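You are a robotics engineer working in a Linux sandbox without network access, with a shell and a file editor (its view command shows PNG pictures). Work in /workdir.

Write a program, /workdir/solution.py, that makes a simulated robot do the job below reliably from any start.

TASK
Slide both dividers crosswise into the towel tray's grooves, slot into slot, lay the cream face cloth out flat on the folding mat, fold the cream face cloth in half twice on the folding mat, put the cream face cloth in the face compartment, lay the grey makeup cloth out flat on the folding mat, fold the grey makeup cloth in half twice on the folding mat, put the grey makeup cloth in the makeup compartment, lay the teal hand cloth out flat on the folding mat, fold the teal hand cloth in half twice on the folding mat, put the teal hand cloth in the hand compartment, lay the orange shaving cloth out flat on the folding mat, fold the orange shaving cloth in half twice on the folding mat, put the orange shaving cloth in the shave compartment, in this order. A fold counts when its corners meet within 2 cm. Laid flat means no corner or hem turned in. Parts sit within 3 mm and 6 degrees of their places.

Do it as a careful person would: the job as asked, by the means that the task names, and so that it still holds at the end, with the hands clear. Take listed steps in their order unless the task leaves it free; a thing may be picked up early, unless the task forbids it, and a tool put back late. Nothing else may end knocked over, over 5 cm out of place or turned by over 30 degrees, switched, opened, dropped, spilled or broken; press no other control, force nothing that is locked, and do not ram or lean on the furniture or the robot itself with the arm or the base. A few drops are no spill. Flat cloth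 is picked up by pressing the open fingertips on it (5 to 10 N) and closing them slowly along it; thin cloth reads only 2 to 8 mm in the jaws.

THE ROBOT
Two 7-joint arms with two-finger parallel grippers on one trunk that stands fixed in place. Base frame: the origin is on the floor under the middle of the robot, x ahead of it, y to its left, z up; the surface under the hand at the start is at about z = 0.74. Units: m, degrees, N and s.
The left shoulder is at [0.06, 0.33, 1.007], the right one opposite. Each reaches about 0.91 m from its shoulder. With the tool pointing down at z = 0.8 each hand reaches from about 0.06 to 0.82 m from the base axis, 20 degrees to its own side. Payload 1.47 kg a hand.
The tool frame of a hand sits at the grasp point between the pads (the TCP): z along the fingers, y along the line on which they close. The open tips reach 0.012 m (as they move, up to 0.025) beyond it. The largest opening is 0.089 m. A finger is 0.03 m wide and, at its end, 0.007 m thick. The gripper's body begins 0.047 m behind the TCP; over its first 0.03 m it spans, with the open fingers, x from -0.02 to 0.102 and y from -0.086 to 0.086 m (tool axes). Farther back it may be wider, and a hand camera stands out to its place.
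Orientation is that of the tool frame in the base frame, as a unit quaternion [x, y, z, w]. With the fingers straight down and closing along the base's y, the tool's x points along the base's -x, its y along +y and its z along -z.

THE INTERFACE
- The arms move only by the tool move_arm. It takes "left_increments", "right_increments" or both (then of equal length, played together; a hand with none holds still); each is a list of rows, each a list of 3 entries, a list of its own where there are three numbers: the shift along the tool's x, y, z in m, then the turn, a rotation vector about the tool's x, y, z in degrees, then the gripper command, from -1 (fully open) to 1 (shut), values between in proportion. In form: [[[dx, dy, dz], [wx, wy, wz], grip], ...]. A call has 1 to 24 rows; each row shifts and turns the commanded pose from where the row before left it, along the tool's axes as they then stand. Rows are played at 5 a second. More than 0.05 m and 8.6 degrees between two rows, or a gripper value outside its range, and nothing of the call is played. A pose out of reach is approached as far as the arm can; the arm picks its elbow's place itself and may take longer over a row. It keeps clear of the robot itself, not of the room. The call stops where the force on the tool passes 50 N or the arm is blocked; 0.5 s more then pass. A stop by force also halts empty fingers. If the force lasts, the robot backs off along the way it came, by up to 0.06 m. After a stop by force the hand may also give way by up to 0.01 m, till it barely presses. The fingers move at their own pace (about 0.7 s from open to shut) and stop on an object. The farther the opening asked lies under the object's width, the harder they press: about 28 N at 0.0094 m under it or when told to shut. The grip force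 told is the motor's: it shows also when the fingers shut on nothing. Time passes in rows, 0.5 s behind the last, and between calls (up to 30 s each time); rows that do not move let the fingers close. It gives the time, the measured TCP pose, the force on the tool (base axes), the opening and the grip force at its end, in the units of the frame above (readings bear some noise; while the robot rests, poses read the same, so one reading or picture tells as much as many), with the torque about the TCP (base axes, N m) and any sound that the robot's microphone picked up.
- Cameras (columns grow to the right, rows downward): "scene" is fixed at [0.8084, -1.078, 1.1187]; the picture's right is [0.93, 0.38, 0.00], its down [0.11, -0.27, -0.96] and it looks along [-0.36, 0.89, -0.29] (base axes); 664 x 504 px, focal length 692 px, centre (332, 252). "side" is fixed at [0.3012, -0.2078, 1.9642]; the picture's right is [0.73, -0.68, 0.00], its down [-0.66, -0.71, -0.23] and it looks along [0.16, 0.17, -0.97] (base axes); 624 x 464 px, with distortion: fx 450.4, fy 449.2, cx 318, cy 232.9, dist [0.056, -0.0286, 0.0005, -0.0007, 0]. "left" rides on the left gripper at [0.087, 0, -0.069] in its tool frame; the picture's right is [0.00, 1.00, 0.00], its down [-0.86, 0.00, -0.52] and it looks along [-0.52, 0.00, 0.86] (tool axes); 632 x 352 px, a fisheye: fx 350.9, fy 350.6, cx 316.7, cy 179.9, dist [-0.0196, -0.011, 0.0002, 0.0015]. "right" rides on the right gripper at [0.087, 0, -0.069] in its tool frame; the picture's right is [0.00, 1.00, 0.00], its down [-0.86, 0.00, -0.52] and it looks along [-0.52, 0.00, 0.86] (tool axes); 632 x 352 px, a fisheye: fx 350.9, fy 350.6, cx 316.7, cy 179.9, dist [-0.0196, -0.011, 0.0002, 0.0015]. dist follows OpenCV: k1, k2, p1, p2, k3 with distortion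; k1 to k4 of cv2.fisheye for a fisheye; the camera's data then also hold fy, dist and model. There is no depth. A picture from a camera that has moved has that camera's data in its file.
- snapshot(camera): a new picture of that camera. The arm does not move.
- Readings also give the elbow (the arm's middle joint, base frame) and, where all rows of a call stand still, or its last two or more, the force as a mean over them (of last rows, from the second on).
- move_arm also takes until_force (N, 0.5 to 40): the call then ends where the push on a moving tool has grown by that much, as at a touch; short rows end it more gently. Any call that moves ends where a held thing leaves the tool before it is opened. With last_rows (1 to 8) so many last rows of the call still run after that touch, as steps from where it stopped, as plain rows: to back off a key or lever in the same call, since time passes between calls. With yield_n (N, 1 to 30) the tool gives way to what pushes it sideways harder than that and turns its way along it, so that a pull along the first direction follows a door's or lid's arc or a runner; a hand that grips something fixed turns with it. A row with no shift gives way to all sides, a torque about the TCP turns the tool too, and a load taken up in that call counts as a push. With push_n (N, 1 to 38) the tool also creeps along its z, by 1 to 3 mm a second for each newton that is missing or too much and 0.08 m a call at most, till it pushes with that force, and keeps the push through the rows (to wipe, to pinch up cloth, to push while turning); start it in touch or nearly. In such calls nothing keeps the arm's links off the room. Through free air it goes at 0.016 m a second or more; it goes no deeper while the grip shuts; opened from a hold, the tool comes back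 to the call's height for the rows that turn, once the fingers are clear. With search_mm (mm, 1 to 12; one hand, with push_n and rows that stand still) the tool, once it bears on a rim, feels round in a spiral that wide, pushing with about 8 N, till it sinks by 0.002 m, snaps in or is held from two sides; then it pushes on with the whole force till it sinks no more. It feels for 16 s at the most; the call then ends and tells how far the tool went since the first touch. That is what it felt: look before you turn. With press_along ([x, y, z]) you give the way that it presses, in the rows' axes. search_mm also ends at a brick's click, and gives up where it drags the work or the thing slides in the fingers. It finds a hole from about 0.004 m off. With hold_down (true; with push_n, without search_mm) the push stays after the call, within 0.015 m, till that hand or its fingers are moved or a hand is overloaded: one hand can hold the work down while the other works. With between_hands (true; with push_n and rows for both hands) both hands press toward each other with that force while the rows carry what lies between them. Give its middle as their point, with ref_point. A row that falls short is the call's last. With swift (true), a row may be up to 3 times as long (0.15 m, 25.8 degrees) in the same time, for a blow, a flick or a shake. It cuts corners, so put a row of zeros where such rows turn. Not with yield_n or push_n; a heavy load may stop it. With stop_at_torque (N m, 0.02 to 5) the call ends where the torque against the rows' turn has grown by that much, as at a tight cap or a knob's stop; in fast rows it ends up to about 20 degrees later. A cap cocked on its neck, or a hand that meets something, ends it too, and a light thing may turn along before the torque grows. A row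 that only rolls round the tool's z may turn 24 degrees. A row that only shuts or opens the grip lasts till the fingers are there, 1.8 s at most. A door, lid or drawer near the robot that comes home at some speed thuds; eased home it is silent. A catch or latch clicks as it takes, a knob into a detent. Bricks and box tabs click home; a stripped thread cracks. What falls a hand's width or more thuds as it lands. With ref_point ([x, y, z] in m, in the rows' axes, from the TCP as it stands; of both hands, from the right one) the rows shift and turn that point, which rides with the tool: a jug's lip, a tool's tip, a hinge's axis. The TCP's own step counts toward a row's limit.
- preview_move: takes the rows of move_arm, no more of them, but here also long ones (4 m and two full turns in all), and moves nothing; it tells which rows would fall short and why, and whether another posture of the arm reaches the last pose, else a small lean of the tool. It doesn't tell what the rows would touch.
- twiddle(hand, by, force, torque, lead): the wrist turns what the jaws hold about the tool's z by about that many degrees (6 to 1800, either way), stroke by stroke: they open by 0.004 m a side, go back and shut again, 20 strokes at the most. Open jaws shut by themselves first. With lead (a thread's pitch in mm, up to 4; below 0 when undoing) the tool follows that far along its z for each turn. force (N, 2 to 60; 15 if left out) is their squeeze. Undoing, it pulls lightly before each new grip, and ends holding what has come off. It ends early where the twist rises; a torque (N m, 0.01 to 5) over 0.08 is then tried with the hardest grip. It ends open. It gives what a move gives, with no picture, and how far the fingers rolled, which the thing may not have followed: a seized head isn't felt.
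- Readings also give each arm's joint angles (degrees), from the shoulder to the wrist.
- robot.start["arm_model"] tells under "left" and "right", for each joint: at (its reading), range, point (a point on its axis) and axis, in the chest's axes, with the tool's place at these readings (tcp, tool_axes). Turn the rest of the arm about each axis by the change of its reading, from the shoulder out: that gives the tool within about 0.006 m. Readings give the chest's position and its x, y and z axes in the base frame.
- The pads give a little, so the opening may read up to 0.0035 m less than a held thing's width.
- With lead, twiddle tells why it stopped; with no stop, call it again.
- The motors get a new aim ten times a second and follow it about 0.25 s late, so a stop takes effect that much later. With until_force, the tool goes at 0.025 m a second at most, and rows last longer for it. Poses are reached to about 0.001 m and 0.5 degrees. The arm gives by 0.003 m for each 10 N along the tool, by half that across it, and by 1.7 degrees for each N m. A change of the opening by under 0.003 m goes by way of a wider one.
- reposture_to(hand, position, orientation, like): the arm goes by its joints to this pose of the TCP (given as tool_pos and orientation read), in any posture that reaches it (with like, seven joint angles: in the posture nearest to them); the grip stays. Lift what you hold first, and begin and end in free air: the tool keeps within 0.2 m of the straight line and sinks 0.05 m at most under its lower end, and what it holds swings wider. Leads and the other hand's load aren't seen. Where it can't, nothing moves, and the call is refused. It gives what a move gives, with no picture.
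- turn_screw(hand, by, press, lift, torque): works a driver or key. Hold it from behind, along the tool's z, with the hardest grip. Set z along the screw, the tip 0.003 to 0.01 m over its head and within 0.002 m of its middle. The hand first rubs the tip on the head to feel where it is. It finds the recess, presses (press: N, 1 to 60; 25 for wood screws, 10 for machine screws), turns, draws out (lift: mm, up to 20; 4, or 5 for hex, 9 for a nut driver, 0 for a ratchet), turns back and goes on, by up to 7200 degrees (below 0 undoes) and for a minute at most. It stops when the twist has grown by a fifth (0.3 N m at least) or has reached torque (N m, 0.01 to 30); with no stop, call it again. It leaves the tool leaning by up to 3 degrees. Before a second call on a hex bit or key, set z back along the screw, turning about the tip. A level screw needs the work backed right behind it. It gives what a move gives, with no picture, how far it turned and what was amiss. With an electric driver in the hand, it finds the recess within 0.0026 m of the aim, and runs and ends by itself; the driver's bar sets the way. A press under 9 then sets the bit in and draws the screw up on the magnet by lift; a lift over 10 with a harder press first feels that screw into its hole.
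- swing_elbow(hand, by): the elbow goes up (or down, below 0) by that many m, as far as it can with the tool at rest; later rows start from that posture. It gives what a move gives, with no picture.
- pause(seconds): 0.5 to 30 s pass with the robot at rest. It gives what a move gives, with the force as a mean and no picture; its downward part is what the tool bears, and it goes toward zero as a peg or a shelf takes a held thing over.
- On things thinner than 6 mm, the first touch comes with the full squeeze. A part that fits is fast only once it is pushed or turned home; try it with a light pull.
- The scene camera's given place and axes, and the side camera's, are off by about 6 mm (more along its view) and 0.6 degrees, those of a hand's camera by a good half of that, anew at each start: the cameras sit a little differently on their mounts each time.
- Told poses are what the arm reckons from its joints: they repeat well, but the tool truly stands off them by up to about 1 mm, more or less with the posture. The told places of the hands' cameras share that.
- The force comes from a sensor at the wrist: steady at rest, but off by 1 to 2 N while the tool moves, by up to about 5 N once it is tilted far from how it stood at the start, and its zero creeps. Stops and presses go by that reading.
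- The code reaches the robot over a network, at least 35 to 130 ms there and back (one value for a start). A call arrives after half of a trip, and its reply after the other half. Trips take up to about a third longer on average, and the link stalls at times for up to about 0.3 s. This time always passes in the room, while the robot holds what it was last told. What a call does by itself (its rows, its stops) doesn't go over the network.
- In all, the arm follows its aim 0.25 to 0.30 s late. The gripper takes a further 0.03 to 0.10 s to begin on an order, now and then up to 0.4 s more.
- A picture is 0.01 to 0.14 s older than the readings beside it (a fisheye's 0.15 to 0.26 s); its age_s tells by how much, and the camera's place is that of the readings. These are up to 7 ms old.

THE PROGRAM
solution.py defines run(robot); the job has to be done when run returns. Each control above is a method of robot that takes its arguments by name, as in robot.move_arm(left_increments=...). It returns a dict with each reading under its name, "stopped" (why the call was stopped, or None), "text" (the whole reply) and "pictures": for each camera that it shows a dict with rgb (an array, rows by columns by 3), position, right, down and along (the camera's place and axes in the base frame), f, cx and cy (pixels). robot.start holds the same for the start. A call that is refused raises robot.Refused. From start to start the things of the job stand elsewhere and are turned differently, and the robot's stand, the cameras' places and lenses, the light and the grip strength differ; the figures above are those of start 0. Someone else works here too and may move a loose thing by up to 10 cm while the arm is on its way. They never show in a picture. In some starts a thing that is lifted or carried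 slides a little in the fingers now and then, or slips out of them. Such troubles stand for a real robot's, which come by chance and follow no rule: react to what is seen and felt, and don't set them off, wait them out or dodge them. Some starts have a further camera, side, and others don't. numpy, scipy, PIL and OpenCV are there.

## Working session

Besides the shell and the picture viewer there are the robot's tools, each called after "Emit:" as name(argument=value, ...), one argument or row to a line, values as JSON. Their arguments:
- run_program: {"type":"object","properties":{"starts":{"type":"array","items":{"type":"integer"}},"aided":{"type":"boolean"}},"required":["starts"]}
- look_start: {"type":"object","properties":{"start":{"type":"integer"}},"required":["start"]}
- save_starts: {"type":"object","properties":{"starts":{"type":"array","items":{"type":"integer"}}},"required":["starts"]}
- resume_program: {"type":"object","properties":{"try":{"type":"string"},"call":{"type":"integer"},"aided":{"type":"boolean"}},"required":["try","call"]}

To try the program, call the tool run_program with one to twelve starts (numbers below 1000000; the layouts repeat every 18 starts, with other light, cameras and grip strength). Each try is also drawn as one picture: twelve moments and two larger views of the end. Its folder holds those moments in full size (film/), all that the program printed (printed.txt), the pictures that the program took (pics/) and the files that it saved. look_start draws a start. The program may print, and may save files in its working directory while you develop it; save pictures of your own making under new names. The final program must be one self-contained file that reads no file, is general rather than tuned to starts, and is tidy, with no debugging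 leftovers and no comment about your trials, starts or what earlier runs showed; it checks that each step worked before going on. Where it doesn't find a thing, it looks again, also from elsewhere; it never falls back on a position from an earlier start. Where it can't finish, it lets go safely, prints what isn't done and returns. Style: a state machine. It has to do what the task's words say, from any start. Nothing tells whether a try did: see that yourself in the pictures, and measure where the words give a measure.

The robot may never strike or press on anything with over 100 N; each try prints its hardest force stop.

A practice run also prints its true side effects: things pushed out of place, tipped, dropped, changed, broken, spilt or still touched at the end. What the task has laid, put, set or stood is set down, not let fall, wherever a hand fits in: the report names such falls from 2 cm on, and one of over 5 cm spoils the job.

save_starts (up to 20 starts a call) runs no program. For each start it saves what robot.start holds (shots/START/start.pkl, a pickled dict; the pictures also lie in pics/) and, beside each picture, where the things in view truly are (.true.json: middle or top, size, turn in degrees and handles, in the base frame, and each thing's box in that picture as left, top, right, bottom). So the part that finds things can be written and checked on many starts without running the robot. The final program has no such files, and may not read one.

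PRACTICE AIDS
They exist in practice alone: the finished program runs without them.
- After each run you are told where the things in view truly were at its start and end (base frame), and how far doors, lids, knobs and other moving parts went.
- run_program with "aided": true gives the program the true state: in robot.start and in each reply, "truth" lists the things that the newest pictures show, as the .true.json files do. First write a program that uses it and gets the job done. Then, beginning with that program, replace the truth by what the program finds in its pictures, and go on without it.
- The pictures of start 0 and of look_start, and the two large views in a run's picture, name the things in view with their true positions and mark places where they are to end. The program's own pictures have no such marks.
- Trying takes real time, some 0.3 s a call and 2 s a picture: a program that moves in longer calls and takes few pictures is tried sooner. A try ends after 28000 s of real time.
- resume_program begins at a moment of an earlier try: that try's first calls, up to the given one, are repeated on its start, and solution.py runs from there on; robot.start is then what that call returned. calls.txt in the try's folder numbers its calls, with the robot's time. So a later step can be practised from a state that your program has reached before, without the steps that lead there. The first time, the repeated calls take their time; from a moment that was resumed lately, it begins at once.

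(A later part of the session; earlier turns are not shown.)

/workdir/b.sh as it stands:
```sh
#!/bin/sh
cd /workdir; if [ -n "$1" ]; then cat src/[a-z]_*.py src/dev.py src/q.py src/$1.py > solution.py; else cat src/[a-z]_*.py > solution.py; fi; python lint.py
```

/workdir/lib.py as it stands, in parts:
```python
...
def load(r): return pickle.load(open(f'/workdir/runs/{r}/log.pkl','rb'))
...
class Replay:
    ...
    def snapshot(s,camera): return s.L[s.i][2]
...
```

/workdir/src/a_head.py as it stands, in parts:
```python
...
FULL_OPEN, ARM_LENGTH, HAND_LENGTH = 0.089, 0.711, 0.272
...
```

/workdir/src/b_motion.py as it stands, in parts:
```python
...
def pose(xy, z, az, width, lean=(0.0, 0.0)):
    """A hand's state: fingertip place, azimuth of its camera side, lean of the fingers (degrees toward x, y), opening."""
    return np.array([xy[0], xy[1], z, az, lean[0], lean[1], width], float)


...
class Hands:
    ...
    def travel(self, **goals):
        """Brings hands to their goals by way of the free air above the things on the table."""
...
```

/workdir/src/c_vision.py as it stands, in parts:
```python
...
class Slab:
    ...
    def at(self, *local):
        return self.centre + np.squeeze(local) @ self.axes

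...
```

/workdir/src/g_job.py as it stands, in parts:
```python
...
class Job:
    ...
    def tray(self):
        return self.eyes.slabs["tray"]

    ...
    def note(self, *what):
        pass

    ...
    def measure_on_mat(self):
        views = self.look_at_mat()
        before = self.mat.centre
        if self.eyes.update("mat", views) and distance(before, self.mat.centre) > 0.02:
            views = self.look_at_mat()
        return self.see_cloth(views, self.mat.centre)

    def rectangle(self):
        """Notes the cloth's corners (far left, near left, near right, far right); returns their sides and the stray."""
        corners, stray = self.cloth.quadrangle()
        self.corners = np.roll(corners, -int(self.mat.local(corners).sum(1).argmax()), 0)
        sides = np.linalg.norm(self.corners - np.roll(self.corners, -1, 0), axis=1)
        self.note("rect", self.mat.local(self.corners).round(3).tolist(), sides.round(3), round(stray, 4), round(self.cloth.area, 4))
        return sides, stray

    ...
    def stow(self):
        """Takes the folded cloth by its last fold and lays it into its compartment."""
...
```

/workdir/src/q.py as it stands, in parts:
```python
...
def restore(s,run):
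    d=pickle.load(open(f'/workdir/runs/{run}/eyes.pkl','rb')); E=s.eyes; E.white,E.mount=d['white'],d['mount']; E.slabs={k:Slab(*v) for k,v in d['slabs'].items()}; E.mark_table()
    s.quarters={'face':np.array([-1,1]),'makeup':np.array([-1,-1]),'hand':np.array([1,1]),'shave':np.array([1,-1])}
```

```bash
cd /workdir && sed -n 1,300p src/g_job.py
```

```text
# ---------------------------------------------------------------- the job

T = dict(do_w=0.05, do_in=0.036, ou_w=0.045, sp_w=0.032, sp_in=0.028, f1_in=0.035, f1_left=0.006, f1_short=0.022, f1_z=0.008, f1_lean=0, crease=0,
         f1_w=0.025, f1_rel=0.02, f1_sweep=0.035, f2_rel=0.045, f2_sweep=0.045, rel_up=0.004,
         f2_from_open=0.05, f2_short=0.02, f2_z=0.016, f2_lean=20, f2_high=0.85, f2_deep=0.028,
         st_side=0, st_step=0.014, st_deep=0.05, st_land=0.02, st_lean=0, st_rel=0.06, st_sweep=0.0)


SURVEY_POSES = {"left": pose((0.5, 0.27), 1.17, 0, FULL_OPEN, (28, 0)), "right": pose((0.5, -0.33), 1.17, 0, FULL_OPEN, (28, 0))}
LOOK_SHIFTS = ((0.0, 0.0), (-0.08, 0.15), (-0.08, -0.15), (0.08, 0.0))


class State(Enum):
    SURVEY = auto()
    TAKE_DIVIDER = auto()
    INSERT_DIVIDER = auto()
    REGRIP_DIVIDER = auto()
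    SEAT_DIVIDER = auto()
    FIND_CLOTH = auto()
    DRAW_OUT = auto()
    OPEN_UP = auto()
    INSPECT = auto()
    SPREAD = auto()
    FOLD_ONCE = auto()
    FOLD_AGAIN = auto()
    STOW = auto()
    RECOVER = auto()
    REVIEW = auto()
    DONE = auto()


class Job:
    """The state machine: each state has a method of its name, which returns the next state."""

    def __init__(self, robot):
        self.robot = robot
        self.hands = Hands(robot)
        self.arms = self.hands.arms
        self.eyes = Eyes(robot, self.hands)
        self.todo = list(DIVIDERS) + list(COMPARTMENTS)
        self.visits = Counter()
        self.quarters, self.stands, self.places = {}, {}, {}
        self.watched = self.watch_pose = self.cloth = self.corners = self.pair = None

    @property
    def item(self):
        return self.todo[0]

    @property
    def mat(self):
        return self.eyes.slabs["mat"]

    @property
    def tray(self):
        return self.eyes.slabs["tray"]

    def run(self):
        state = State.SURVEY
        try:
            while state is not State.DONE:
                state = self.step(state)
        except (Trouble, self.robot.Refused) as reason:
            print("Not done:", ", ".join(self.todo), "-", reason)
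        self.withdraw()

    def step(self, state):
        key = state, len(self.todo)
        self.visits[key] += 1
        if self.visits[key] > (30 if state is State.INSPECT else 12):
            raise Trouble(f"no success at the step {state.name.lower()}")
        try:
            return getattr(self, state.name.lower())()
        except Interrupted:
            return State.RECOVER

    def tries(self, state):
        return self.visits[state, len(self.todo)]

    def next_item(self):
        self.todo.pop(0)
        if not self.todo:
            return State.REVIEW
        return State.TAKE_DIVIDER if self.item in DIVIDERS else State.FIND_CLOTH

    def withdraw(self):
        """Sets down what is still held and takes the hands clear."""
        hands = self.hands
        holding = [hand for hand in HANDS if self.hands.holds(hand)]
        with suppress(Interrupted):
            if holding and self.item in DIVIDERS:
                self.stand_on_mat()
            elif holding:
                hands.move({hand: changed(hands.at[hand], z=MAT_Z + 0.03) for hand in holding}, until_force=8)
        hands.move({hand: changed(hands.at[hand], width=max(hands.at[hand][6], 0.025)) for hand in HANDS})
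        hands.travel(**{hand: changed(hands.at[hand], z=max(hands.at[hand][2], 1.0)) for hand in HANDS})

    # ------------------------------------------------------------ looking

    def aside(self, hand):
        """Where a hand waits while the other one works on the mat."""
        return pose(self.mat.at(0.02, 0.42 * SIDE[hand]), 1.03, 60 * SIDE[hand], FULL_OPEN)

    def step_aside(self, hand):
        if not self.hands.arrived(hand, self.aside(hand)):
            self.hands.travel(**{hand: self.aside(hand)})

    def look_at_table(self, shift=(0.0, 0.0)):
        return self.eyes.look(*HANDS, **{hand: shifted(SURVEY_POSES[hand], shift) for hand in HANDS})

    def look_at_mat(self):
        return self.eyes.look(*HANDS, **{hand: pose(self.mat.at(0, 0.125 * side), MAT_Z + 0.335, 90 * side,
                                                    FULL_OPEN, (0, 8 * side)) for hand, side in SIDE.items()})

    def above_tray(self, az):
        return self.arms["right"].overhead(self.tray.centre + 0.02 * direction(az), 1.04, az, 25)

    def look_at_tray(self, az, **others):
        """Measures the tray from above with the right hand's camera, following it if it was moved."""
        width = 0 if self.hands.holds("right") else FULL_OPEN
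        for _ in range(4):
            before = self.tray.centre
            view, = self.eyes.look("right", right=changed(self.above_tray(az), width=width), **others)
            if self.eyes.update("tray", [view]) and distance(before, self.tray.centre) < 0.02:
                return view
        raise Trouble("the tray isn't in sight")

    def beside_tray(self):
        """A pose from which the left hand's camera watches the tray."""
        return pose(self.tray.centre + (0, 0.30), 1.0, 90, FULL_OPEN, (0, -22))

    def watch_tray(self):
        """Follows small shifts of the tray with the left hand's camera; tells whether it is still near its place."""
        misfit, seen = fit_slab(self.tray, "tray", [self.eyes.snap("left")])
        before, self.watched = self.watched or seen, seen
        if misfit > 0.012 or distance(seen.centre, self.tray.centre) > 0.018 or abs(seen.yaw - self.tray.yaw) > 3:
            return False
        self.eyes.slabs["tray"] = self.tray.placed(*self.tray.centre + seen.centre - before.centre,
                                                   self.tray.yaw + seen.yaw - before.yaw)
        return True

    def survey(self):
        for hand in sorted(HANDS, key=lambda h: SIDE[h] * self.hands.at[h][1]):
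            self.hands.reposture(hand, SURVEY_POSES[hand])
        views = self.look_at_table(LOOK_SHIFTS[(self.tries(State.SURVEY) - 1) % len(LOOK_SHIFTS)])
        if not all(self.eyes.update(name, views, afresh=True) for name in SLABS):
            return State.SURVEY
        views += self.look_at_mat()
        views += self.eyes.look(*HANDS, left=self.arms["left"].overhead(self.mat.centre, 1.0, -80),
                                right=self.above_tray(-90))
        views += self.eyes.look("right", left=self.beside_tray(), right=self.above_tray(0))
        for az in (90, 150 + self.arms["right"].outward(self.tray.centre)):
            views += self.eyes.look("right", right=self.above_tray(az))
        self.eyes.update("tray", views[-4:], afresh=True)
        self.eyes.calibrate(views)
        if any(fit_slab(slab, name, views)[0] > 0.003 for name, slab in self.eyes.slabs.items()):
            return State.SURVEY
        self.eyes.mark_table()
        self.quarters = read_labels(views[-3], self.tray)
        self.stands = dict.fromkeys(DIVIDERS, self.eyes.spot_dividers(views[:2]))
        self.note_cloths(views[:2])
        return State.TAKE_DIVIDER

    def note_cloths(self, views):
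        grid = table_grid(0.76)
        rgb = composite(views, grid)
        for colour in COMPARTMENTS:
            blob = grid.blob(shows(rgb, colour) & (self.eyes.table.outside(grid.xy) < -0.01), 0.04)
            self.places[colour] = grid.xy[blob].mean(0) if blob.any() else None

    # ------------------------------------------------------------ dividers

    def groove_azimuth(self):
        """The hand's azimuth along the grooves of the divider whose turn it is."""
        return self.arms["right"].azimuth(self.tray.centre, self.tray.yaw + 90 * (self.item == "short") + 35, 180) - 35

    def aim_at_tray(self):
        """Measures the tray with the hand turned as it will be for the divider, and begins to watch it."""
        self.look_at_tray(self.groove_azimuth(), left=self.beside_tray())
        if distance(self.hands.at["left"][:2], self.beside_tray()[:2]) > 0.02:
            self.hands.travel(left=self.beside_tray())
        self.watched, self.watch_pose = None, self.hands.at["left"]
        self.watch_tray()

    def take_divider(self):
        """Finds the divider where it was last seen standing, or else searches the table, and lifts it by its middle."""
        arm = self.arms["right"]
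        shift = np.array(LOOK_SHIFTS[(self.tries(State.TAKE_DIVIDER) - 1) % len(LOOK_SHIFTS)])
        self.aim_at_tray()
        centre, yaw = self.stands[self.item]
        if self.mat.local(centre)[1] > -0.3:
            self.hands.travel(left=self.aside("left"))
        view, = self.eyes.look("right", right=arm.overhead(centre + shift * (0.4, 0.05), 0.93,
                                                           arm.azimuth(centre, yaw + 90, 180), 31))
        divider = find_divider(view, DIVIDERS[self.item], centre, lambda xy: self.tray.outside(xy) > 0.003)
        if divider is None:
            self.stands[self.item] = self.eyes.spot_dividers(self.look_at_table(shift))
        elif self.lift_divider(divider.centre, divider.yaw):
            return State.INSERT_DIVIDER
        return State.TAKE_DIVIDER

    def lift_divider(self, centre, yaw):
        arm, hands = self.arms["right"], self.hands
        az = arm.azimuth(centre, yaw + 35, 180) - 35
        place = centre - GRIP_OFFSET[self.item] * direction(az)
        grip = pose(place, DIVIDER_Z - GRIP_DEPTH, az, 0.019, arm.lean(place))
        hands.travel(right=backed(grip, 0.045))
        if not hands.move(dict(right=grip, step=0.005), until_force=5):
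            return False
        hands.move(dict(right=changed(grip, width=0), rows=2))
        if not 0.002 < hands.width("right") < 0.009:
            hands.move(dict(right=grip))
            return False
        hands.carry(dict(right=backed(hands.at["right"], 0.03), step=0.015),
                    dict(right=changed(hands.at["right"], z=0.845), step=0.025))
        return True

    def insert_divider(self):
        """Wiggles one end into its groove, keeps it pushed against the wall, and wiggles the other end in."""
        hands, half = self.hands, DIVIDERS[self.item] / 2
        ahead, aside = DIP_OFFSETS[self.tries(State.REGRIP_DIVIDER) % len(DIP_OFFSETS)]

        def holding(farther, z, pitch, sway=0.0, **pace):
            """The leg that brings the divider's leading lower corner to this height, so much farther than it dips."""
            az = self.groove_azimuth()
            corner = self.tray.centre + (half + ahead + farther) * direction(az) + (aside + sway) * direction(az + 90)
            p = pose(corner, z, az, 0, -pitch * direction(az))
            p[:3] -= rotation_of(p).apply([half + GRIP_OFFSET[self.item], 0, DIVIDER_HEIGHT - GRIP_DEPTH])
            return dict(right=p, **pace)

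        def wiggle(first, last, swings):
            return [holding(*stage, 0.0018 * np.sin(k * np.pi / 4), step=0.005)
                    for k, stage in enumerate(np.linspace(first, last, 8 * swings + 1))]

        hover, dipped = holding(0, RIM_Z + 0.02, 5), RIM_Z - 0.014
        hands.carry(hover, dict(hover, left=self.watch_pose))
        if not self.watch_tray():
            self.aim_at_tray()
            return State.INSERT_DIVIDER
        hands.resync("right", 0)
        free = hands.torque("right")
        entered = hands.move(hover, *wiggle((0, RIM_Z, 5), (0, dipped, 5), 1), until_force=5)
        torque = hands.torque("right") - free
        self.note("dip", entered, torque)
        if not entered or torque[:2] @ direction(self.groove_azimuth() + 90) < -0.2:
            return State.REGRIP_DIVIDER
        hands.move(holding(0.005, dipped, 4, step=0.002), *wiggle((0.0065, dipped, 2.5), (0.009, dipped, 0), 2), until_force=12)
        self.note("level", hands.force("right"), hands.torque("right") - free)
        hands.move(holding(0.0085, FLOOR_Z - 0.002, 0, step=0.005), until_force=8)
        height = hands.position("right")[2] + GRIP_DEPTH - DIVIDER_Z
        self.note("down", height, hands.force("right"))
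        if height > 0.014 and hands.holds("right"):
            return State.REGRIP_DIVIDER
        hands.move(dict(right=changed(hands.at["right"], width=0.02)))
        return State.SEAT_DIVIDER

    def regrip_divider(self):
        """Stands the divider on the mat, which sets it level again, and takes it anew at the full depth."""
        hands = self.hands
        if not self.hands.holds("right"):
            raise Interrupted
        self.stand_on_mat()
        grip = changed(hands.at["right"], z=MAT_Z + DIVIDER_HEIGHT - GRIP_DEPTH, width=0.009)
        hands.move(dict(right=changed(hands.at["right"], width=0.009)), dict(right=grip, rows=3),
                   dict(right=changed(grip, width=0), rows=2))
        hands.carry(dict(right=changed(grip, z=0.845, width=0), step=0.025))
        return State.INSERT_DIVIDER

    def stand_on_mat(self):
        hands = self.hands
        hands.carry(dict(right=changed(hands.at["right"], z=0.845), step=0.015))
        hands.travel(left=self.aside("left"))
        over = pose(self.mat.at(-0.09, -0.015), 0.845, hands.at["right"][3], 0)
        hands.carry(dict(right=over), dict(right=changed(over, z=0.80), step=0.025))
        hands.move(dict(right=changed(over, z=MAT_Z + 0.015), step=0.005), until_force=8)

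    def note(self, *what):
        pass

    def seat_divider(self):
        """Presses the divider home near both ends, which also measures its height, and looks at it."""
        hands, az = self.hands, self.groove_azimuth()
        middle, heights = hands.at["right"][:2] + GRIP_OFFSET[self.item] * direction(az), []
        for side in (1, -1):
            over = pose(middle + 0.11 * side * direction(az), DIVIDER_Z + 0.035, az, 0)
            hands.move(dict(right=changed(hands.at["right"], z=over[2]), step=0.02), dict(right=over, rows=3))
            hands.move(dict(right=changed(over, z=DIVIDER_Z - 0.008), step=0.005), until_force=6)
            heights.append(hands.position("right")[2] - DIVIDER_Z)
        self.note("seat", np.round(heights, 4))
        view = self.look_at_tray(0)
        if max(heights) > 0.004 and self.lift_divider(middle, az):
            return State.REGRIP_DIVIDER
        if np.abs(heights).max() < 0.004 and self.divider_sits(self.item, view):
            return self.next_item()
        return State.TAKE_DIVIDER

    def divider_sits(self, name, view):
        """Whether the divider's top edge, less yellow than the tray, runs along the tray's middle line."""
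        strip = Grid(self.tray.centre, (0.15, 0.02), DIVIDER_Z, yaw=self.tray.yaw + 90 * (name == "short"))
        halves = np.array([np.nanmedian(half, 0) for half in np.array_split(tones(view.sample(strip.points))[..., 2], 2)])
        dips = ndimage.uniform_filter1d(np.percentile(halves, 70, axis=1)[:, None] - halves, 5)
```

```bash
cd /workdir && sed -n 300,630p src/g_job.py
```

```text
        dips = ndimage.uniform_filter1d(np.percentile(halves, 70, axis=1)[:, None] - halves, 5)
        self.note("sits", dips.max(1), dips.argmax(1) - 20)
        return dips.max(1).min() > 0.09 and np.abs(dips.argmax(1) - 20).max() <= 4

    # ------------------------------------------------------------ gripping cloth

    def pinch(self, **poses):
        """Presses the open fingertips on the cloth and closes them along it."""
        hands = self.hands
        start = {hand: backed(p, 0.010) for hand, p in poses.items()}
        hands.travel(**start)
        hands.move(dict(start, rows=3), dict({h: changed(p, az=p[3] + 1.5, width=0) for h, p in start.items()}, rows=5),
                   dict({h: changed(p, width=0) for h, p in start.items()}, rows=3), push_n=7)
        self.note("pinch", *[hands.width(hand) for hand in poses])
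        if not all(self.hands.holds(hand) for hand in poses):
            raise Interrupted

    def scoop(self, hand, edge, inward, depth, thickness):
        """Takes all layers at an edge: one fingertip presses on them while the other closes in from the mat."""
        def closing(share):
            width = (depth + 0.008) * share
            gap = max(width, 1.7 * thickness)
            return pose(edge + inward * (depth - gap / 2), MAT_Z + thickness / 2 + 0.004, az, width,
                        inward * np.degrees(np.arcsin(thickness / (gap + 0.007))))

        hands, az = self.hands, self.arms[hand].azimuth(edge, heading(inward) + 90, 180)
        hands.travel(**{hand: closing(1), other(hand): self.aside(other(hand))})
        hands.move({hand: closing(1), "rows": 4}, *[{hand: closing(s)} for s in np.linspace(0.88, 0, 8)],
                   {hand: closing(0), "rows": 3}, push_n=7)
        self.note("scoop", hands.width(hand))
        if not self.hands.holds(hand):
            raise Interrupted

    def let_go(self, holding, outward, width=0.02, sweep=0.035):
        """Opens, and strokes outward with the inner finger, which turns the held hem out."""
        at = {hand: shifted(self.hands.at[hand], (width - 0.02) / 2 * outward, width=width) for hand in holding}
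        self.hands.move(dict({h: shifted(p, z=T["rel_up"]) for h, p in at.items()}, rows=3),
                        dict({h: shifted(p, sweep * outward, 2 * T["rel_up"]) for h, p in at.items()}, step=0.01),
                        dict({h: shifted(p, 1.15 * sweep * outward, 0.06) for h, p in at.items()}, step=0.03))

    def lay_down(self, span, length):
        """Lifts the cloth by both hands till it hangs free, and draws it down across the mat, away from the robot."""
        hands, mat = self.hands, self.mat
        first = dict(hands.at)
        line = first["left"][:2] - first["right"][:2]
        turn = wrap(mat.yaw + 90 - heading(line))
        begin = mat.local((first["left"][:2] + first["right"][:2]) / 2)

        def both(middle, height, share=1.0, **pace):
            reach = direction(heading(line) + turn * share) * np.interp(share, (0, 1), (np.linalg.norm(line), span)) / 2
            places = {hand: mat.at(middle) + side * reach for hand, side in SIDE.items()}
            return dict({hand: pose(xy, MAT_Z + height, first[hand][3] + turn * share, 0, first[hand][4:6] * (1 - share))
                         for hand, xy in places.items()}, **pace)

        hands.carry(*[both(begin + ((-0.05, 0) - begin) * s, 0.22 * s, s * s) for s in (0.2, 0.4, 0.6, 0.8, 1.0)],
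                    both((-0.19, 0), 0.27), both((-0.19, 0), 0.27))
        end = length - 0.135
        hands.carry(both((end - 0.035, 0), 0.06, step=0.035), both((end, 0), 0.012, step=0.025))
        self.let_go(HANDS, mat.axes[0])

    def recover(self):
        """Sets down on the mat whatever is still held after a broken-off move."""
        holding = [hand for hand in HANDS if self.hands.holds(hand)]
        if self.item in DIVIDERS:
            if holding:
                return State.REGRIP_DIVIDER
            self.stands[self.item] = self.hands.at["right"][:2], self.hands.at["right"][3]
            return State.TAKE_DIVIDER
        hands = self.hands
        raised = [hand for hand in holding if hands.at[hand][2] > MAT_Z + 0.04]
        if len(raised) == 2:
            self.lay_down(distance(hands.at["left"][:2], hands.at["right"][:2]), 0.23)
        elif raised:
            self.step_aside(other(raised[0]))
            self.trail(raised[0], hands.at[raised[0]][3])
            return State.OPEN_UP
        else:
            shut = [hand for hand in HANDS if hands.at[hand][6] == 0] or HANDS
            self.places[self.item] = np.mean([hands.at[hand][:2] for hand in shut], 0)
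            self.let_go(shut, np.zeros(2), width=0.05)
        return State.FIND_CLOTH

    # ------------------------------------------------------------ laying out

    def find_cloth(self):
        """Looks down on the cloth where it was last seen, or else searches the table for it."""
        for shift in LOOK_SHIFTS:
            for height in (0.98, 1.02, 1.08):
                place = self.places[self.item]
                if place is None:
                    break
                hand = "left" if self.mat.local(place)[1] > 0 else "right"
                views = self.eyes.look(hand, **{hand: self.arms[hand].overhead(place, height),
                                                other(hand): self.aside(other(hand))})
                if self.see_cloth(views, place):
                    return State.DRAW_OUT
            self.note_cloths(self.look_at_table(shift))
        raise Trouble(f"the {self.item} cloth isn't in sight")

    def see_cloth(self, views, place):
        """Notes the cloth's outline and place; tells whether all that lies on the table is in sight."""
        self.cloth = self.eyes.cloth(self.item, views, place)
        self.places[self.item] = self.cloth and self.cloth.centre
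        return bool(self.cloth) and (self.eyes.table.outside(self.cloth.cut.reshape(-1, 2)) < -0.002).sum() < 60

    def draw_out(self):
        """Picks the cloth up by its plainest corner and trails it over the mat."""
        def worth(choice):
            corner, hand = choice
            lean = np.linalg.norm(self.arms[hand].lean(corner.tip))
            return (corner.merit - 0.012 * lean - (lean > 32) - (self.tray.outside(corner.tip) < 0.035)
                    - 0.003 * np.linalg.norm(self.trail_poses(hand, 0)[0][4:6])
                    + 0.02 * SIDE[hand] * np.sign(self.mat.local(corner.tip)[1]))

        corners = self.cloth.corners() or [Corner(self.cloth.points, self.cloth.points[:, 0].argmax())]
        corner, hand = max(((c, hand) for c in corners for hand in HANDS), key=worth)
        arm, place = self.arms[hand], corner.tip + T["do_in"] * corner.inward
        lean = arm.lean(place)
        az = arm.outward(place) if np.linalg.norm(lean) > 4 else arm.azimuth(place, heading(corner.inward), 180)
        self.note("corner", hand, corner.tip, round(corner.merit, 2), lean)
        self.step_aside(other(hand))
        self.pinch(**{hand: pose(place, self.ground(place), az, T["do_w"], lean)})
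        way = (((place + self.cloth.centre) / 2, 0.95), (self.cloth.centre + 0.4 * (self.mat.centre - self.cloth.centre), 1.12))
        self.hands.carry(*[{hand: pose(xy, z, az, 0, arm.lean(xy, z))} for xy, z in way])
        self.trail(hand, az + self.mat.yaw - 90 * SIDE[hand] - heading(corner.inward))
        return State.OPEN_UP

    def ground(self, xy):
        return MAT_Z if self.mat.outside(xy) < 0.01 else TABLE_Z

    def trail_poses(self, hand, az):
        arm = self.arms[hand]
        way = [(self.mat.at(0.0, 0.04 + SIDE[hand] * y), MAT_Z + z) for y, z in ((-0.18, 0.375), (0.08, 0.06), (0.195, 0.03))]
        az = arm.outward(way[1][0]) + np.clip(wrap(az - arm.outward(way[1][0])), -135, 135)
        return [pose(xy, z, az, 0, arm.lean(xy, z)) for xy, z in way]

    def trail(self, hand, az):
        """Draws the hanging cloth down along the mat toward the hand's own side; its lowest corner trails behind."""
        first, *rest = self.trail_poses(hand, az)
        self.hands.carry({hand: first}, swift=True)
        self.hands.carry(*[{hand: p, "step": 0.04} for p in rest])
        self.places[self.item] = self.mat.at(0, 0.04)

    def open_up(self):
        """The free hand takes the hem near the trailing corner; laid down by both, the cloth shows a whole edge."""
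        holder = next(hand for hand in HANDS if self.hands.at[hand][6] == 0)
        hand, held = other(holder), self.hands.at[holder][:2]
        side = SIDE[hand]
        views = self.eyes.look(hand, **{hand: pose(held + 0.35 * side * self.mat.axes[1], 0.98, 90 * side, FULL_OPEN,
                                                   (0, 8 * side))})
        self.see_cloth(views, self.mat.centre)
        corners = [c for c in self.cloth.corners() if distance(c.tip, held) > 0.24] if self.cloth else []
        if not corners:
            self.let_go([holder], -side * self.mat.axes[1], sweep=0.01)
            return State.INSPECT
        corner = max(corners, key=lambda c: distance(c.tip, held) + 0.03 * c.merit)
        way = 1 if corner.on_length > corner.back_length else -1
        before, hem, after = np.take(self.cloth.points, corner.index + way * np.array([60, 72, 84]), 0, mode="wrap")
        place = hem + 0.018 * way * left_of(unit(after - before))
        self.note("hem", corner.tip, round(corner.angle), corner.on_length, corner.back_length, round(distance(corner.tip, held), 3))
        az = 90 * side + wrap(heading(place - held) - 90 * side)
        self.pinch(**{hand: pose(place, self.ground(place), self.within_wrist(hand, place, az), T["ou_w"])})
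        self.lay_down(distance(place, held) - 0.005, 0.23)
        return State.INSPECT

    def within_wrist(self, hand, place, az):
        """The azimuth, or its opposite where the wrist can't turn so far."""
        turn = az - self.arms[hand].outward(place)
        return az if abs(turn) < 165 else az - 180 * np.sign(turn)

    def measure_on_mat(self):
        views = self.look_at_mat()
        before = self.mat.centre
        if self.eyes.update("mat", views) and distance(before, self.mat.centre) > 0.02:
            views = self.look_at_mat()
        return self.see_cloth(views, self.mat.centre)

    def rectangle(self):
        """Notes the cloth's corners (far left, near left, near right, far right); returns their sides and the stray."""
        corners, stray = self.cloth.quadrangle()
        self.corners = np.roll(corners, -int(self.mat.local(corners).sum(1).argmax()), 0)
        sides = np.linalg.norm(self.corners - np.roll(self.corners, -1, 0), axis=1)
        self.note("rect", self.mat.local(self.corners).round(3).tolist(), sides.round(3), round(stray, 4), round(self.cloth.area, 4))
        return sides, stray

    def inspect(self):
        """Decides whether the cloth lies flat on the mat, can be spread by one edge, or has to be drawn out anew."""
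        if not self.measure_on_mat():
            return State.FIND_CLOTH
        sides, stray = self.rectangle()
        askew = wrap(heading(self.corners[0] - self.corners[1]) - self.mat.yaw)
        if (stray < 0.008 and np.abs(sides - CLOTH_SIDE).max() < 0.011 and abs(askew) < 12
                and self.mat.outside(self.corners).max() < 0):
            return State.FOLD_ONCE
        self.pair = self.best_edge()
        return State.SPREAD if self.pair else State.DRAW_OUT

    def best_edge(self):
        """The two corners, in counter-clockwise order, that most likely have one whole hem between them."""
        best, corners = (0.12, None), self.cloth.corners()
        for a in corners:
            for b in corners:
                hem, chord = self.cloth.stretch(a.index, b.index), distance(a.tip, b.tip)
                if 0.215 < chord < CLOTH_SIDE + 0.012 and len(hem) < 290:
                    worth = (np.sqrt((a.merit + 0.03) * (b.merit + 0.03)) * np.exp(-((chord - CLOTH_SIDE) / 0.035) ** 2)
                             * (1 - 0.8 * self.mat.local((a.tip + b.tip) / 2)[0]))
                    if worth > best[0] and min(self.tray.outside(a.tip), self.tray.outside(b.tip)) > 0.02:
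                        best = worth, (a, b)
        self.note("edge", round(best[0], 2), best[1] and [c.tip for c in best[1]])
        return best[1]

    def spread(self):
        """Takes two neighbouring corners and lays the cloth down flat."""
        a, b = self.pair
        grips = [(a.tip + T["sp_in"] * a.on + 0.012 * left_of(a.on), -a.on),
                 (b.tip + T["sp_in"] * b.back - 0.012 * left_of(b.back), -b.back)]
        grips = dict(zip(HANDS, sorted(grips, key=lambda grip: -grip[0][1])))
        poses = {}
        for hand, (place, outward) in grips.items():
            az = self.within_wrist(hand, place, 90 * SIDE[hand] + wrap(heading(outward) - 90 * SIDE[hand]))
            poses[hand] = pose(place, self.ground(place), az, T["sp_w"], self.arms[hand].lean(place))
        self.pinch(**poses)
        self.lay_down(max(distance(grips["left"][0], grips["right"][0]), CLOTH_SIDE - 0.008 - 2 * T["sp_in"]), CLOTH_SIDE - 0.028)
        return State.INSPECT

    # ------------------------------------------------------------ folding and stowing

    def fold_over(self, ends, height, lean, high, *release):
        """Carries the held hem over in an arch to the given places and lets it go there."""
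        first = {hand: self.hands.at[hand] for hand in ends}
        ways = {hand: ends[hand] - first[hand][:2] for hand in ends}
        way = np.mean(list(ways.values()), 0)
        top = high * np.linalg.norm(way) / 2
        self.hands.carry(*[dict({hand: shifted(p, ways[hand] * share, z, lean=p[4:6] * (1 - share) - unit(way) * lean * share)
                                 for hand, p in first.items()}, step=0.025)
                           for share, z in ((0.4, top), (0.6, top), (1.0, height))])
        self.note("held")
        self.let_go(ends, unit(way), *release)

    def pat(self, places, yaw, height, stroke=(0.0, 0.0)):
        """Presses the right hand's fingertips, spread along the yaw, on the cloth at each of the places."""
        az = self.arms["right"].azimuth(places[0], yaw + 90, 180)
        above = [pose(place, MAT_Z + height + 0.04, az, 0.04) for place in places]
        self.hands.travel(left=self.aside("left"), right=above[0])
        self.hands.move(*[leg for p in above for leg in (
            dict(right=p), dict(right=p), dict(right=shifted(p, z=-0.03)), dict(right=shifted(p, z=-0.04), rows=2),
            dict(right=shifted(p, z=-0.04)), dict(right=shifted(p, stroke, -0.04), step=0.003),
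            dict(right=shifted(p, stroke, -0.04)), dict(right=shifted(p, stroke), rows=2))])

    def fold_once(self):
        """Both hands bring the far corners onto the near ones."""
        far_left, near_left, near_right, far_right = self.corners
        poses, ends = {}, {}
        for hand, far, near in (("left", far_left, near_left), ("right", far_right, near_right)):
            outward, way = SIDE[hand] * unit(far_left - far_right), unit(near - far)
            poses[hand] = pose(far - T["f1_in"] * outward + 0.010 * way, MAT_Z, heading(outward), T["f1_w"])
            ends[hand] = near - T["f1_in"] * outward - (0.010 + T["f1_short"]) * way - T["f1_left"] * left_of(way)
        self.pinch(**poses)
        self.fold_over(ends, T["f1_z"], T["f1_lean"], 0.85, T["f1_rel"], T["f1_sweep"])
        self.note("f1")
        if T["crease"]:
            along = unit(far_left - far_right)
            self.pat([self.corners.mean(0) + 0.006 * left_of(along) + s * along for s in (0.085, 0, -0.085)], heading(along), 0.005)
        if not self.measure_on_mat():
            return State.FIND_CLOTH
        sides, stray = self.rectangle()
        if stray > 0.02 or np.abs(sides - CLOTH_SIDE * np.array([0.5, 1, 0.5, 1])).max() > 0.02:
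            return State.INSPECT
        return State.FOLD_AGAIN

    def fold_again(self):
        """The right hand brings the right end, both layers, onto the left end."""
        far_left, near_left, near_right, far_right = self.corners
        edge = near_right + T["f2_from_open"] * unit(far_right - near_right)
        goal = near_left + T["f2_from_open"] * unit(far_left - near_left)
        way = unit(goal - edge)
        self.scoop("right", edge, way, T["f2_deep"], 0.007)
        self.fold_over({"right": goal - T["f2_short"] * way}, T["f2_z"], T["f2_lean"], T["f2_high"], T["f2_rel"], T["f2_sweep"])
        if not self.measure_on_mat():
            return State.FIND_CLOTH
        sides, stray = self.rectangle()
        if stray > 0.03 or np.abs(sides - CLOTH_SIDE / 2).max() > 0.03:
            return State.INSPECT
        return State.STOW

    def stow(self):
        """Takes the folded cloth by its last fold and lays it into its compartment."""
        hands, depth = self.hands, T["st_deep"]
        far_left, near_left, near_right, far_right = self.corners
        edge = (near_right + far_right) / 2
        inward = left_of(unit(far_right - near_right))
        if T["st_side"]:
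            inward = -left_of(unit(far_left - near_left))
            edge = near_left + 0.045 * unit(far_left - near_left)
        self.look_at_tray(0, left=self.aside("left"))
        self.scoop("right", edge, inward, depth, T["st_step"])
        held, free = hands.at["right"], CLOTH_SIDE / 2 - depth + 0.015
        middle = self.tray.at(self.quarters[COMPARTMENTS[self.item]] * (self.tray.half / 2 - 0.0028))
        turn = wrap(self.tray.yaw - heading(inward), 90)
        toward = direction(heading(inward) + turn)
        end = pose(middle + (CLOTH_SIDE / 2 - free) * toward, held[2] + 0.004, held[3] + turn, 0, T["st_lean"] * toward)

        def arch(p, way):
            return [dict(right=shifted(p, free * (1 - np.cos(a)) * way, free * np.sin(a)), step=0.025)
                    for a in np.radians([0, 25, 50, 75, 90])]

        ahead = (free + T["st_land"]) * toward
        hands.carry(*arch(held, inward)[1:4], dict(right=shifted(held, 0.06 * inward, 0.16), step=0.03),
                    dict(right=shifted(end, 0.5 * ahead, 0.16), step=0.04))
        self.note("hang")
        hands.carry(dict(right=shifted(end, 0.7 * ahead, free + 0.01), step=0.02), *arch(end, ahead / free)[3::-1])
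        self.note("held")
        self.let_go(["right"], -toward, T["st_rel"], T["st_sweep"])
        self.note("laid")
        toward = toward * (1 - 2 * T["st_side"])
        self.pat([middle - 0.045 * left_of(toward)], heading(toward), 0.014)
        self.note("patted")
        self.pat([middle + 0.015 * left_of(toward) + 0.01 * toward], heading(toward) + 90, 0.016, 0.012 * toward + 0.004 * left_of(toward))
        view = self.look_at_tray(0)
        self.see_cloth([view], middle)
        return self.next_item()

    def review(self):
        return State.DONE


def run(robot):
    Job(robot).run()
```

```bash
cd /workdir && cat src/dev.py src/q.py src/x1.py src/x2.py src/x3.py st.py; cat tr.sh seq.sh tx.sh
```

```text
import time, os, pickle, re
START = int(re.findall(r'start(\d+)', os.getcwd())[-1]) if 'start' in os.getcwd() else 0
class Spy:
    def __init__(s, robot):
        s.r = robot; s.start = robot.start; s.Refused = robot.Refused; s.log = [('start', {}, robot.start)]; s.t0 = time.time()
        s.f = open('trace.txt', 'w'); s.T = {}; s.note(robot.start); s.now = robot.start.get('time', 0)
        if 'arm_model' not in s.start:
            s.start = dict(s.start); s.start.update(robot.pause(seconds=0.5)); s.start['arm_model'] = pickle.load(open('/workdir/shots/0/start.pkl', 'rb'))['arm_model']
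    def note(s, r):
        for t in r.get('truth') or []: s.T[t['name']] = t
    def truth(s, name):
        for k, t in s.T.items():
            if name in k: return t
    def say(s, *a):
        print(*a, file=s.f, flush=True)
    def __getattr__(s, name):
        def f(**kw):
            t = time.time()
            try: r = getattr(s.r, name)(**kw)
            except s.r.Refused as e:
                s.say('REFUSED', name, e); raise
            s.log.append((name, kw, r)); s.note(r); s.now = r.get('time', s.now)
            hs = [h for h in ('left', 'right') if h + '_increments' in kw or kw.get('hand') == h]
            ex = {k: v for k, v in r.items() if not k.startswith(('left_', 'right_', 'chest')) and k not in ('stopped', 'text', 'time', 'truth', 'pictures', 'taken') and 'joints allow' not in k}
            s.say(f"#{len(s.log)-1} {name[:4]} t={s.now} w={time.time()-t:.0f}", *[f"{k[:1] if 'incr' in k else k}={len(v) if 'incr' in k else v}" for k, v in kw.items() if k not in ('position','orientation','like')],
                  *[f"{h[0].upper()}{r[h+'_tool_pos']} F{r[h+'_force']} w{r[h+'_grip_width']} g{r[h+'_finger_force']}".replace(', ', ',') for h in hs if h+'_tool_pos' in r], (r.get('stopped') or '')[:90], ex or '')
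            return r
        return f
    def dump(s):
        pickle.dump(s.log, open('log.pkl', 'wb')); print('wall', round(time.time() - s.t0), 'began', time.strftime('%H:%M:%S', time.gmtime(s.t0)))
def save_eyes(E):
    pickle.dump(dict(white=E.white,mount=E.mount,slabs={k:(s.centre,s.yaw,s.half,s.z) for k,s in E.slabs.items()}),open('eyes.pkl','wb'))
np.set_printoptions(precision=4,suppress=True,linewidth=200,legacy='1.25')
import traceback
DATA=[]
class Dev(Job):
    SNAP=True; LIMIT=900; LOOPS=4
    def true(s):
        S=s.robot
        t=S.truth(s.item) if s.todo else None
        if not t: return ''
        if s.item in DIVIDERS:
            tr=S.truth('face compartment'); return f"{((np.array(t['centre'])-tr['top']-[.0905,-.0855,.0225])*1e3).round(1)} yaw{t['yaw']} tilt{t['tilt']} trayyaw{tr['yaw']}"
        c=np.array(t['own_corners']); m=np.array(S.truth('folding mat')['top']); d=np.sort([distance(c[i],c[j]) for i in range(4) for j in range(i)])
        return f"{((c-m)*1e3).round().astype(int).tolist()} open{t['lies_open']} top{round((t['top_z']-.743)*1e3)} d{(d*1e3).round().astype(int).tolist()}".replace(', ',',')
    def rec(s,tag,*a):
        t=s.robot.truth(s.item) if s.todo else None
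        if t and 'own_corners' in t:
            DATA.append(dict(item=s.item,tag=tag,a=a,call=len(s.robot.log)-1,t=s.robot.now,c=np.array(t['own_corners'])-s.robot.truth('folding mat')['top'],top=t['top_z']-.743,open=t['lies_open'],T=dict(T),seen=None if s.corners is None else s.mat.local(s.corners),mid=t['centre'],comp=s.robot.truth(COMPARTMENTS[s.item]+' comp')['top']))
            pickle.dump(DATA,open('data.pkl','wb'))
    def note(s,*a):
        s.rec(*a)
        s.robot.say('   .',*[round(x,4) if isinstance(x,float) else x for x in a],'|',s.true() if a[0] not in ('rect','edge') else '')
        if s.SNAP and a[0] in ('held','hang','scoop'): s.robot.snapshot(camera='right' if a[0]!='hang' else 'scene')
    def tune(s): pass
    def step(s,state):
        S=s.robot; item=s.todo[0] if s.todo else ''
        if state is State.FIND_CLOTH and not s.tries(state): s.tune()
        if S.now>s.LIMIT or os.path.exists('/workdir/STOP'): raise Trouble('dev limit')
        if item in COMPARTMENTS and max(s.tries(State.DRAW_OUT),s.tries(State.SPREAD))>s.LOOPS and state is State.INSPECT: raise Trouble('dev loops')
        if item in DIVIDERS and s.tries(state)>4: raise Trouble('dev loops')
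        n=super().step(state)
        keep=s.todo; s.todo=[item] if item else []; s.rec(state.name,n.name); S.say(f'@{len(S.log)-1} t={S.now:.0f}',item,state.name,'->',n.name,s.true()); s.todo=keep
        if state is State.SURVEY:
            save_eyes(s.eyes); t=S.truth('folding mat')
            if t: S.say('   . cal',*[(((s.eyes.slabs[n].centre-t['top'][:2]-o)*1e3).round(1),round(s.eyes.slabs[n].yaw,2)) for n,o in (('mat',0),('tray',[.065,-.39]))])
        return n
def run(robot):
    cv2.setNumThreads(1)
    S = Spy(robot)
    try: Exp(S).run()
    except Exception: S.say(traceback.format_exc()); print('CRASH',traceback.format_exc()[-400:])
    finally: S.dump()
def restore(s,run):
    d=pickle.load(open(f'/workdir/runs/{run}/eyes.pkl','rb')); E=s.eyes; E.white,E.mount=d['white'],d['mount']; E.slabs={k:Slab(*v) for k,v in d['slabs'].items()}; E.mark_table()
    s.quarters={'face':np.array([-1,1]),'makeup':np.array([-1,-1]),'hand':np.array([1,1]),'shave':np.array([1,-1])}
class Exp(Dev):
    LIMIT=300
    def __init__(s,r): super().__init__(r); s.todo=s.todo[:3]
class Exp(Dev):
    def run(s):
        restore(s,'018_start3010'); s.todo=['cream']; H=s.hands; M=s.mat
        s.note('begin')
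        def press(x,y,az,w,F,slide=(0,0),back=0.0):
            p=pose(M.at(x,y),MAT_Z+.06,az,w)
            H.move(dict(right=p,rows=2),dict(right=changed(p,z=MAT_Z+.03),step=.015))
            H.move(dict(right=changed(p,z=MAT_Z+.004),step=.003),until_force=F)
            z=H.position('right')[2]-MAT_Z; f=H.force('right')
            if any(slide):
                H.move(dict(right=shifted(H.at['right'],z=back)),dict(right=shifted(H.at['right'],slide,back),step=.003)); s.note(' slid',H.force('right'))
            else: H.move(dict(right=shifted(H.at['right'],z=-.003),rows=5))
            H.move(dict(right=changed(H.at['right'],z=MAT_Z+.06),step=.015),dict(right=changed(H.at['right'],z=MAT_Z+.06),rows=2))
            s.note('press',x,y,slide,z,f)
        H.travel(left=s.aside('left'),right=pose(M.at(-.08,.05),.85,0,0))
        press(-.095,.075,0,0,2,(-.004,.008))
        press(-.095,.075,0,0,2,(-.004,.008),.002)
        s.robot.snapshot(camera='right')
        press(-.075,.015,90,.06,10)
        press(-.028,.075,0,.06,10)
        press(-.125,.112,0,0,10)
        press(-.095,.075,0,0,4,(-.004,.008))
        H.travel(right=pose(M.at(-.08,.09),.83,90,FULL_OPEN)); s.robot.snapshot(camera='right')
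        s.robot.pause(seconds=5); s.note('rest')
VAR=dict(sp_in=(.022,.04),f1_in=(.025,.045),f1_left=(0.002,.010),crease=(0,1),f2_from_open=(.035,.06),f2_lean=(0,25),f2_deep=(.022,.03),st_deep=(.022,.03),st_over=(.01,.05))
class Exp(Dev):
    LIMIT=900
    def tune(s):
        k=(START%6)*4+list(COMPARTMENTS).index(s.item); r=np.random.default_rng(5)
        for n,v in VAR.items(): T[n]=v[r.permutation(24)[k]%len(v)]
from lib import *
import sys
def trials(pat):
    out=[]
    for d in sorted(glob.glob(f'/workdir/runs/{pat}*/data.pkl')):
        D=pickle.load(open(d,'rb')); cur=None
        for e in D:
            if e['tag']=='INSPECT' and e['a'][0]=='FOLD_ONCE':
                c=e['c']; idx=[int((c[:,:2]@s).argmax()) for s in ((1,1),(-1,1),(-1,-1),(1,-1))]
                cur=dict(run=d.split('/')[-2],item=e['item'],idx=idx,T=e['T'],S={}); out.append(cur); st='flat'
            elif e['tag'] in('INSPECT','FIND_CLOTH','RECOVER'):
                if cur is not None and cur['item']==e['item']: cur['end']=e['tag']
                cur=None
            if cur is not None:
                tag=e['tag']
                while tag in cur['S']: tag+='+'
                cur['S'][tag]=dict(e,c=e['c'][cur['idx']]*1e3)
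    return out
def spread(c,n=2): return max(np.linalg.norm((c[i]-c[j])[:n]) for i in range(4) for j in range(i))
def f(v): return '('+','.join(f'{x:.0f}' for x in v)+')'
def rel(c): return ''.join(f(np.r_[(c[i]-c[1])[:2]]) for i in (0,3,2))+f'={spread(c):.0f}/{spread(c,3):.0f}'
if __name__=='__main__':
    tr=trials(sys.argv[1]); keys=[k for k in tr[0]['T'] if len({t['T'][k] for t in tr})>1]; vals={k:sorted({t['T'][k] for t in tr}) for k in keys}; print(vals)
    for t in tr:
        S=t['S']; o=[t['run'][9:],t['item'][:2],''.join(str(vals[k].index(t['T'][k])) for k in keys)]
        if 'FOLD_ONCE' in S: c=S['FOLD_ONCE']['c']; o+=['1:'+f(c[0]-c[1])+f(c[3]-c[2])]
        for n in sys.argv[2:] or ('FOLD_AGAIN','laid','STOW'):
            if n in S: o+=[n[:1]+':'+rel(S[n]['c'])+f"h{S[n]['top']*1e3:.0f}"]
        print(*o,t.get('end',''))
#!/bin/sh
for d in /workdir/runs/$1*; do echo "== ${d##*/}"; grep -E "^@|^   \.|stopped|reach|REFUSED|Error" $d/trace.txt | grep -E "${2:-.}" | grep -v "as much as was asked" | sed 's/array//g; s/  */ /g; s/ trayyaw-90.0//' | cut -c1-${3:-230}; done
#!/bin/sh
for d in /workdir/runs/$1*; do echo "== ${d##*/}: $(grep -E '^@' $d/trace.txt | awk '{if($3!=p){printf " |%s", $3; p=$3}; n=split($4,a,"_"); s=substr(a[1],1,n>1?1:3) (n>1?substr(a[2],1,1):""); printf " %s%s", s, (s=="REC"||s=="RD")?$1:""}')"; grep -E "Error|REFUSED" $d/trace.txt | cut -c1-200; done
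#!/bin/sh
# tx.sh RUNDIR from to
awk -v a=$2 -v b=$3 '/^[#@]/{n=substr($1,2)+0} n>=a&&n<=b' /workdir/runs/$1/trace.txt | grep -v " snap " | sed "s/array//g; s/  */ /g; s/{'stopped in.*//; s/ w=[0-9]*//; s/ g[0-9.]*//g" | cut -c1-${4:-330}
```

```bash
cd /workdir && cat > src/x2.py <<'EOF'
class Exp(Dev):
    def run(s):
        restore(s,'018_start3010'); s.todo=['cream']; H=s.hands
        s.measure_on_mat(); s.rectangle(); s.note('begin')
        s.todo=['cream','grey']
        s.stow(); s.todo=['cream']; s.note('end')
        H.travel(right=pose(s.tray.at(-.13,.085),.86,90,FULL_OPEN)); s.robot.snapshot(camera='right')
EOF
./b.sh x2; ls runs | tail -12; python - <<'EOF'
import pickle
L=pickle.load(open('/workdir/runs/018_start3010/log.pkl','rb'))
for t in L[105][2].get('truth') or []:
    if 'cream' in t['name']: print(t)
EOF
```

```text
built ok 1421 lines
017_start2006
017_start2009
018_start2001
018_start3010
018_start3014
019_start3010
020_start3100
020_start3101
020_start3102
020_start3103
020_start3104
020_start3105
{'name': 'cream face cloth', 'centre': [0.29, 0.064, 0.756], 'corners': [[0.356, 0.005, 0.753], [0.351, 0.127, 0.746], [0.227, 0.133, 0.763], [0.232, -0.001, 0.762]], 'top_z': 0.788, 'own_corners': [[0.241, 0.113, 0.764], [0.227, 0.133, 0.763], [0.224, 0.123, 0.754], [0.235, 0.129, 0.746]], 'lies_open': 0.26}
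```

Emit:
resume_program(
  try="018_start3010",
  call=105,
  aided=true,
)

```text
start 3010: the program ran to its end; ended at 233 s after 21 calls; force stops 0; side effects: none; picture: runs/021_start3010/film.png
truly, at the start (base frame, m): short tray divider middle [0.645, -0.42, 0.766], turned -90.0 degrees; long tray divider middle [0.685, -0.42, 0.766], turned -90.0 degrees; cream face cloth middle [0.323, 0.295, 0.76], its own corners [[0.255, 0.229, 0.743], [0.34, 0.251, 0.743], [0.408, 0.245, 0.746], [0.283, 0.416, 0.748]], 37% lying open; folding mat top [0.365, 0.0, 0.743], turned -90.0 degrees; face compartment top [0.339, -0.305, 0.745], turned -90.0 degrees; grey makeup cloth middle [0.625, 0.327, 0.76], its own corners [[0.678, 0.252, 0.743], [0.662, 0.342, 0.743], [0.661, 0.418, 0.743], [0.51, 0.281, 0.748]], 36% lying open; makeup compartment top [0.339, -0.476, 0.745], turned -90.0 degrees; teal hand cloth middle [0.622, 0.113, 0.758], its own corners [[0.626, 0.202, 0.749], [0.677, 0.11, 0.743], [0.49, 0.065, 0.746], [0.702, 0.032, 0.745]], 37% lying open; hand compartment top [0.52, -0.305, 0.745], turned -90.0 degrees; orange shaving cloth middle [0.596, -0.111, 0.759], its own corners [[0.535, -0.031, 0.743], [0.551, -0.126, 0.743], [0.55, -0.201, 0.745], [0.722, -0.068, 0.749]], 39% lying open; shave compartment top [0.52, -0.476, 0.745], turned -90.0 degrees; bamboo towel tray middle [0.43, -0.39, 0.76], turned -90.0 degrees
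truly, at the end (base frame, m): short tray divider middle [0.438, -0.395, 0.767], turned -90.0 degrees; long tray divider middle [0.438, -0.394, 0.767], turned 0.0 degrees; cream face cloth middle [0.346, -0.263, 0.765], its own corners [[0.29, -0.282, 0.775], [0.288, -0.284, 0.782], [0.283, -0.245, 0.802], [0.294, -0.236, 0.8]], 18% lying open; folding mat top [0.365, 0.0, 0.743], turned -90.0 degrees; face compartment top [0.346, -0.31, 0.745], turned -90.0 degrees; grey makeup cloth middle [0.625, 0.327, 0.76], its own corners [[0.678, 0.252, 0.743], [0.662, 0.342, 0.743], [0.661, 0.418, 0.743], [0.51, 0.281, 0.748]], 36% lying open; makeup compartment top [0.347, -0.481, 0.745], turned -90.0 degrees; teal hand cloth middle [0.622, 0.113, 0.758], its own corners [[0.626, 0.202, 0.749], [0.677, 0.11, 0.743], [0.49, 0.065, 0.746], [0.702, 0.032, 0.745]], 37% lying open; hand compartment top [0.527, -0.309, 0.745], turned -90.0 degrees; orange shaving cloth middle [0.596, -0.111, 0.759], its own corners [[0.535, -0.031, 0.743], [0.551, -0.126, 0.743], [0.55, -0.201, 0.745], [0.722, -0.068, 0.749]], 39% lying open; shave compartment top [0.528, -0.48, 0.745], turned -90.0 degrees; bamboo towel tray middle [0.437, -0.395, 0.76], turned -90.0 degrees
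wall 85 began 17:53:52
```

```bash
cd /workdir && ./tr.sh 021; ls runs/021*/pics runs/021*/
```

```text
== 021_start3010
 . rect [[-0.013, 0.123], [-0.144, 0.132], [-0.141, -0.001], [-0.01, 0.002]] [0.131 0.133 0.132 0.121] 0.0069 0.0169 | 
 . begin | [[-124,113,21],[-138,133,20],[-141,123,11],[-130,129,3]] open0.26 top45 d[14,15,19,22,24,25]
 . scoop 0.0147 | [[-125,109,21],[-138,133,19],[-141,123,10],[-130,129,3]] open0.23 top44 d[14,14,18,24,27,27]
 . hang | [[-70,-196,105],[-75,-199,77],[-79,-213,78],[-71,-227,71]] open0.1 top202 d[15,18,29,29,33,46]
 . held | [[-68,-247,61],[-71,-241,74],[-82,-237,53],[-71,-230,51]] open0.13 top74 d[13,15,19,20,24,25]
 . laid | [[-73,-281,32],[-75,-283,40],[-83,-244,52],[-72,-235,52]] open0.18 top57 d[8,14,42,43,50,50]
 . patted | [[-72,-282,35],[-73,-284,42],[-82,-244,54],[-71,-236,52]] open0.19 top56 d[7,14,43,44,49,49]
 . end | [[-75,-282,32],[-77,-284,39],[-82,-245,59],[-71,-236,57]] open0.18 top60 d[8,14,44,46,52,53]
runs/021_start3010/:
calls.txt
data.pkl
film
film.png
log.pkl
pics
printed.txt
solution.py
trace.txt

runs/021_start3010/pics:
133_right.json
133_right.png
135_left.json
135_left.png
136_right.json
136_right.png
138_right.json
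138_right.png
142_right.json
142_right.png
144_scene.json
144_scene.png
146_right.json
146_right.png
154_right.json
154_right.png
156_right.json
156_right.png
```

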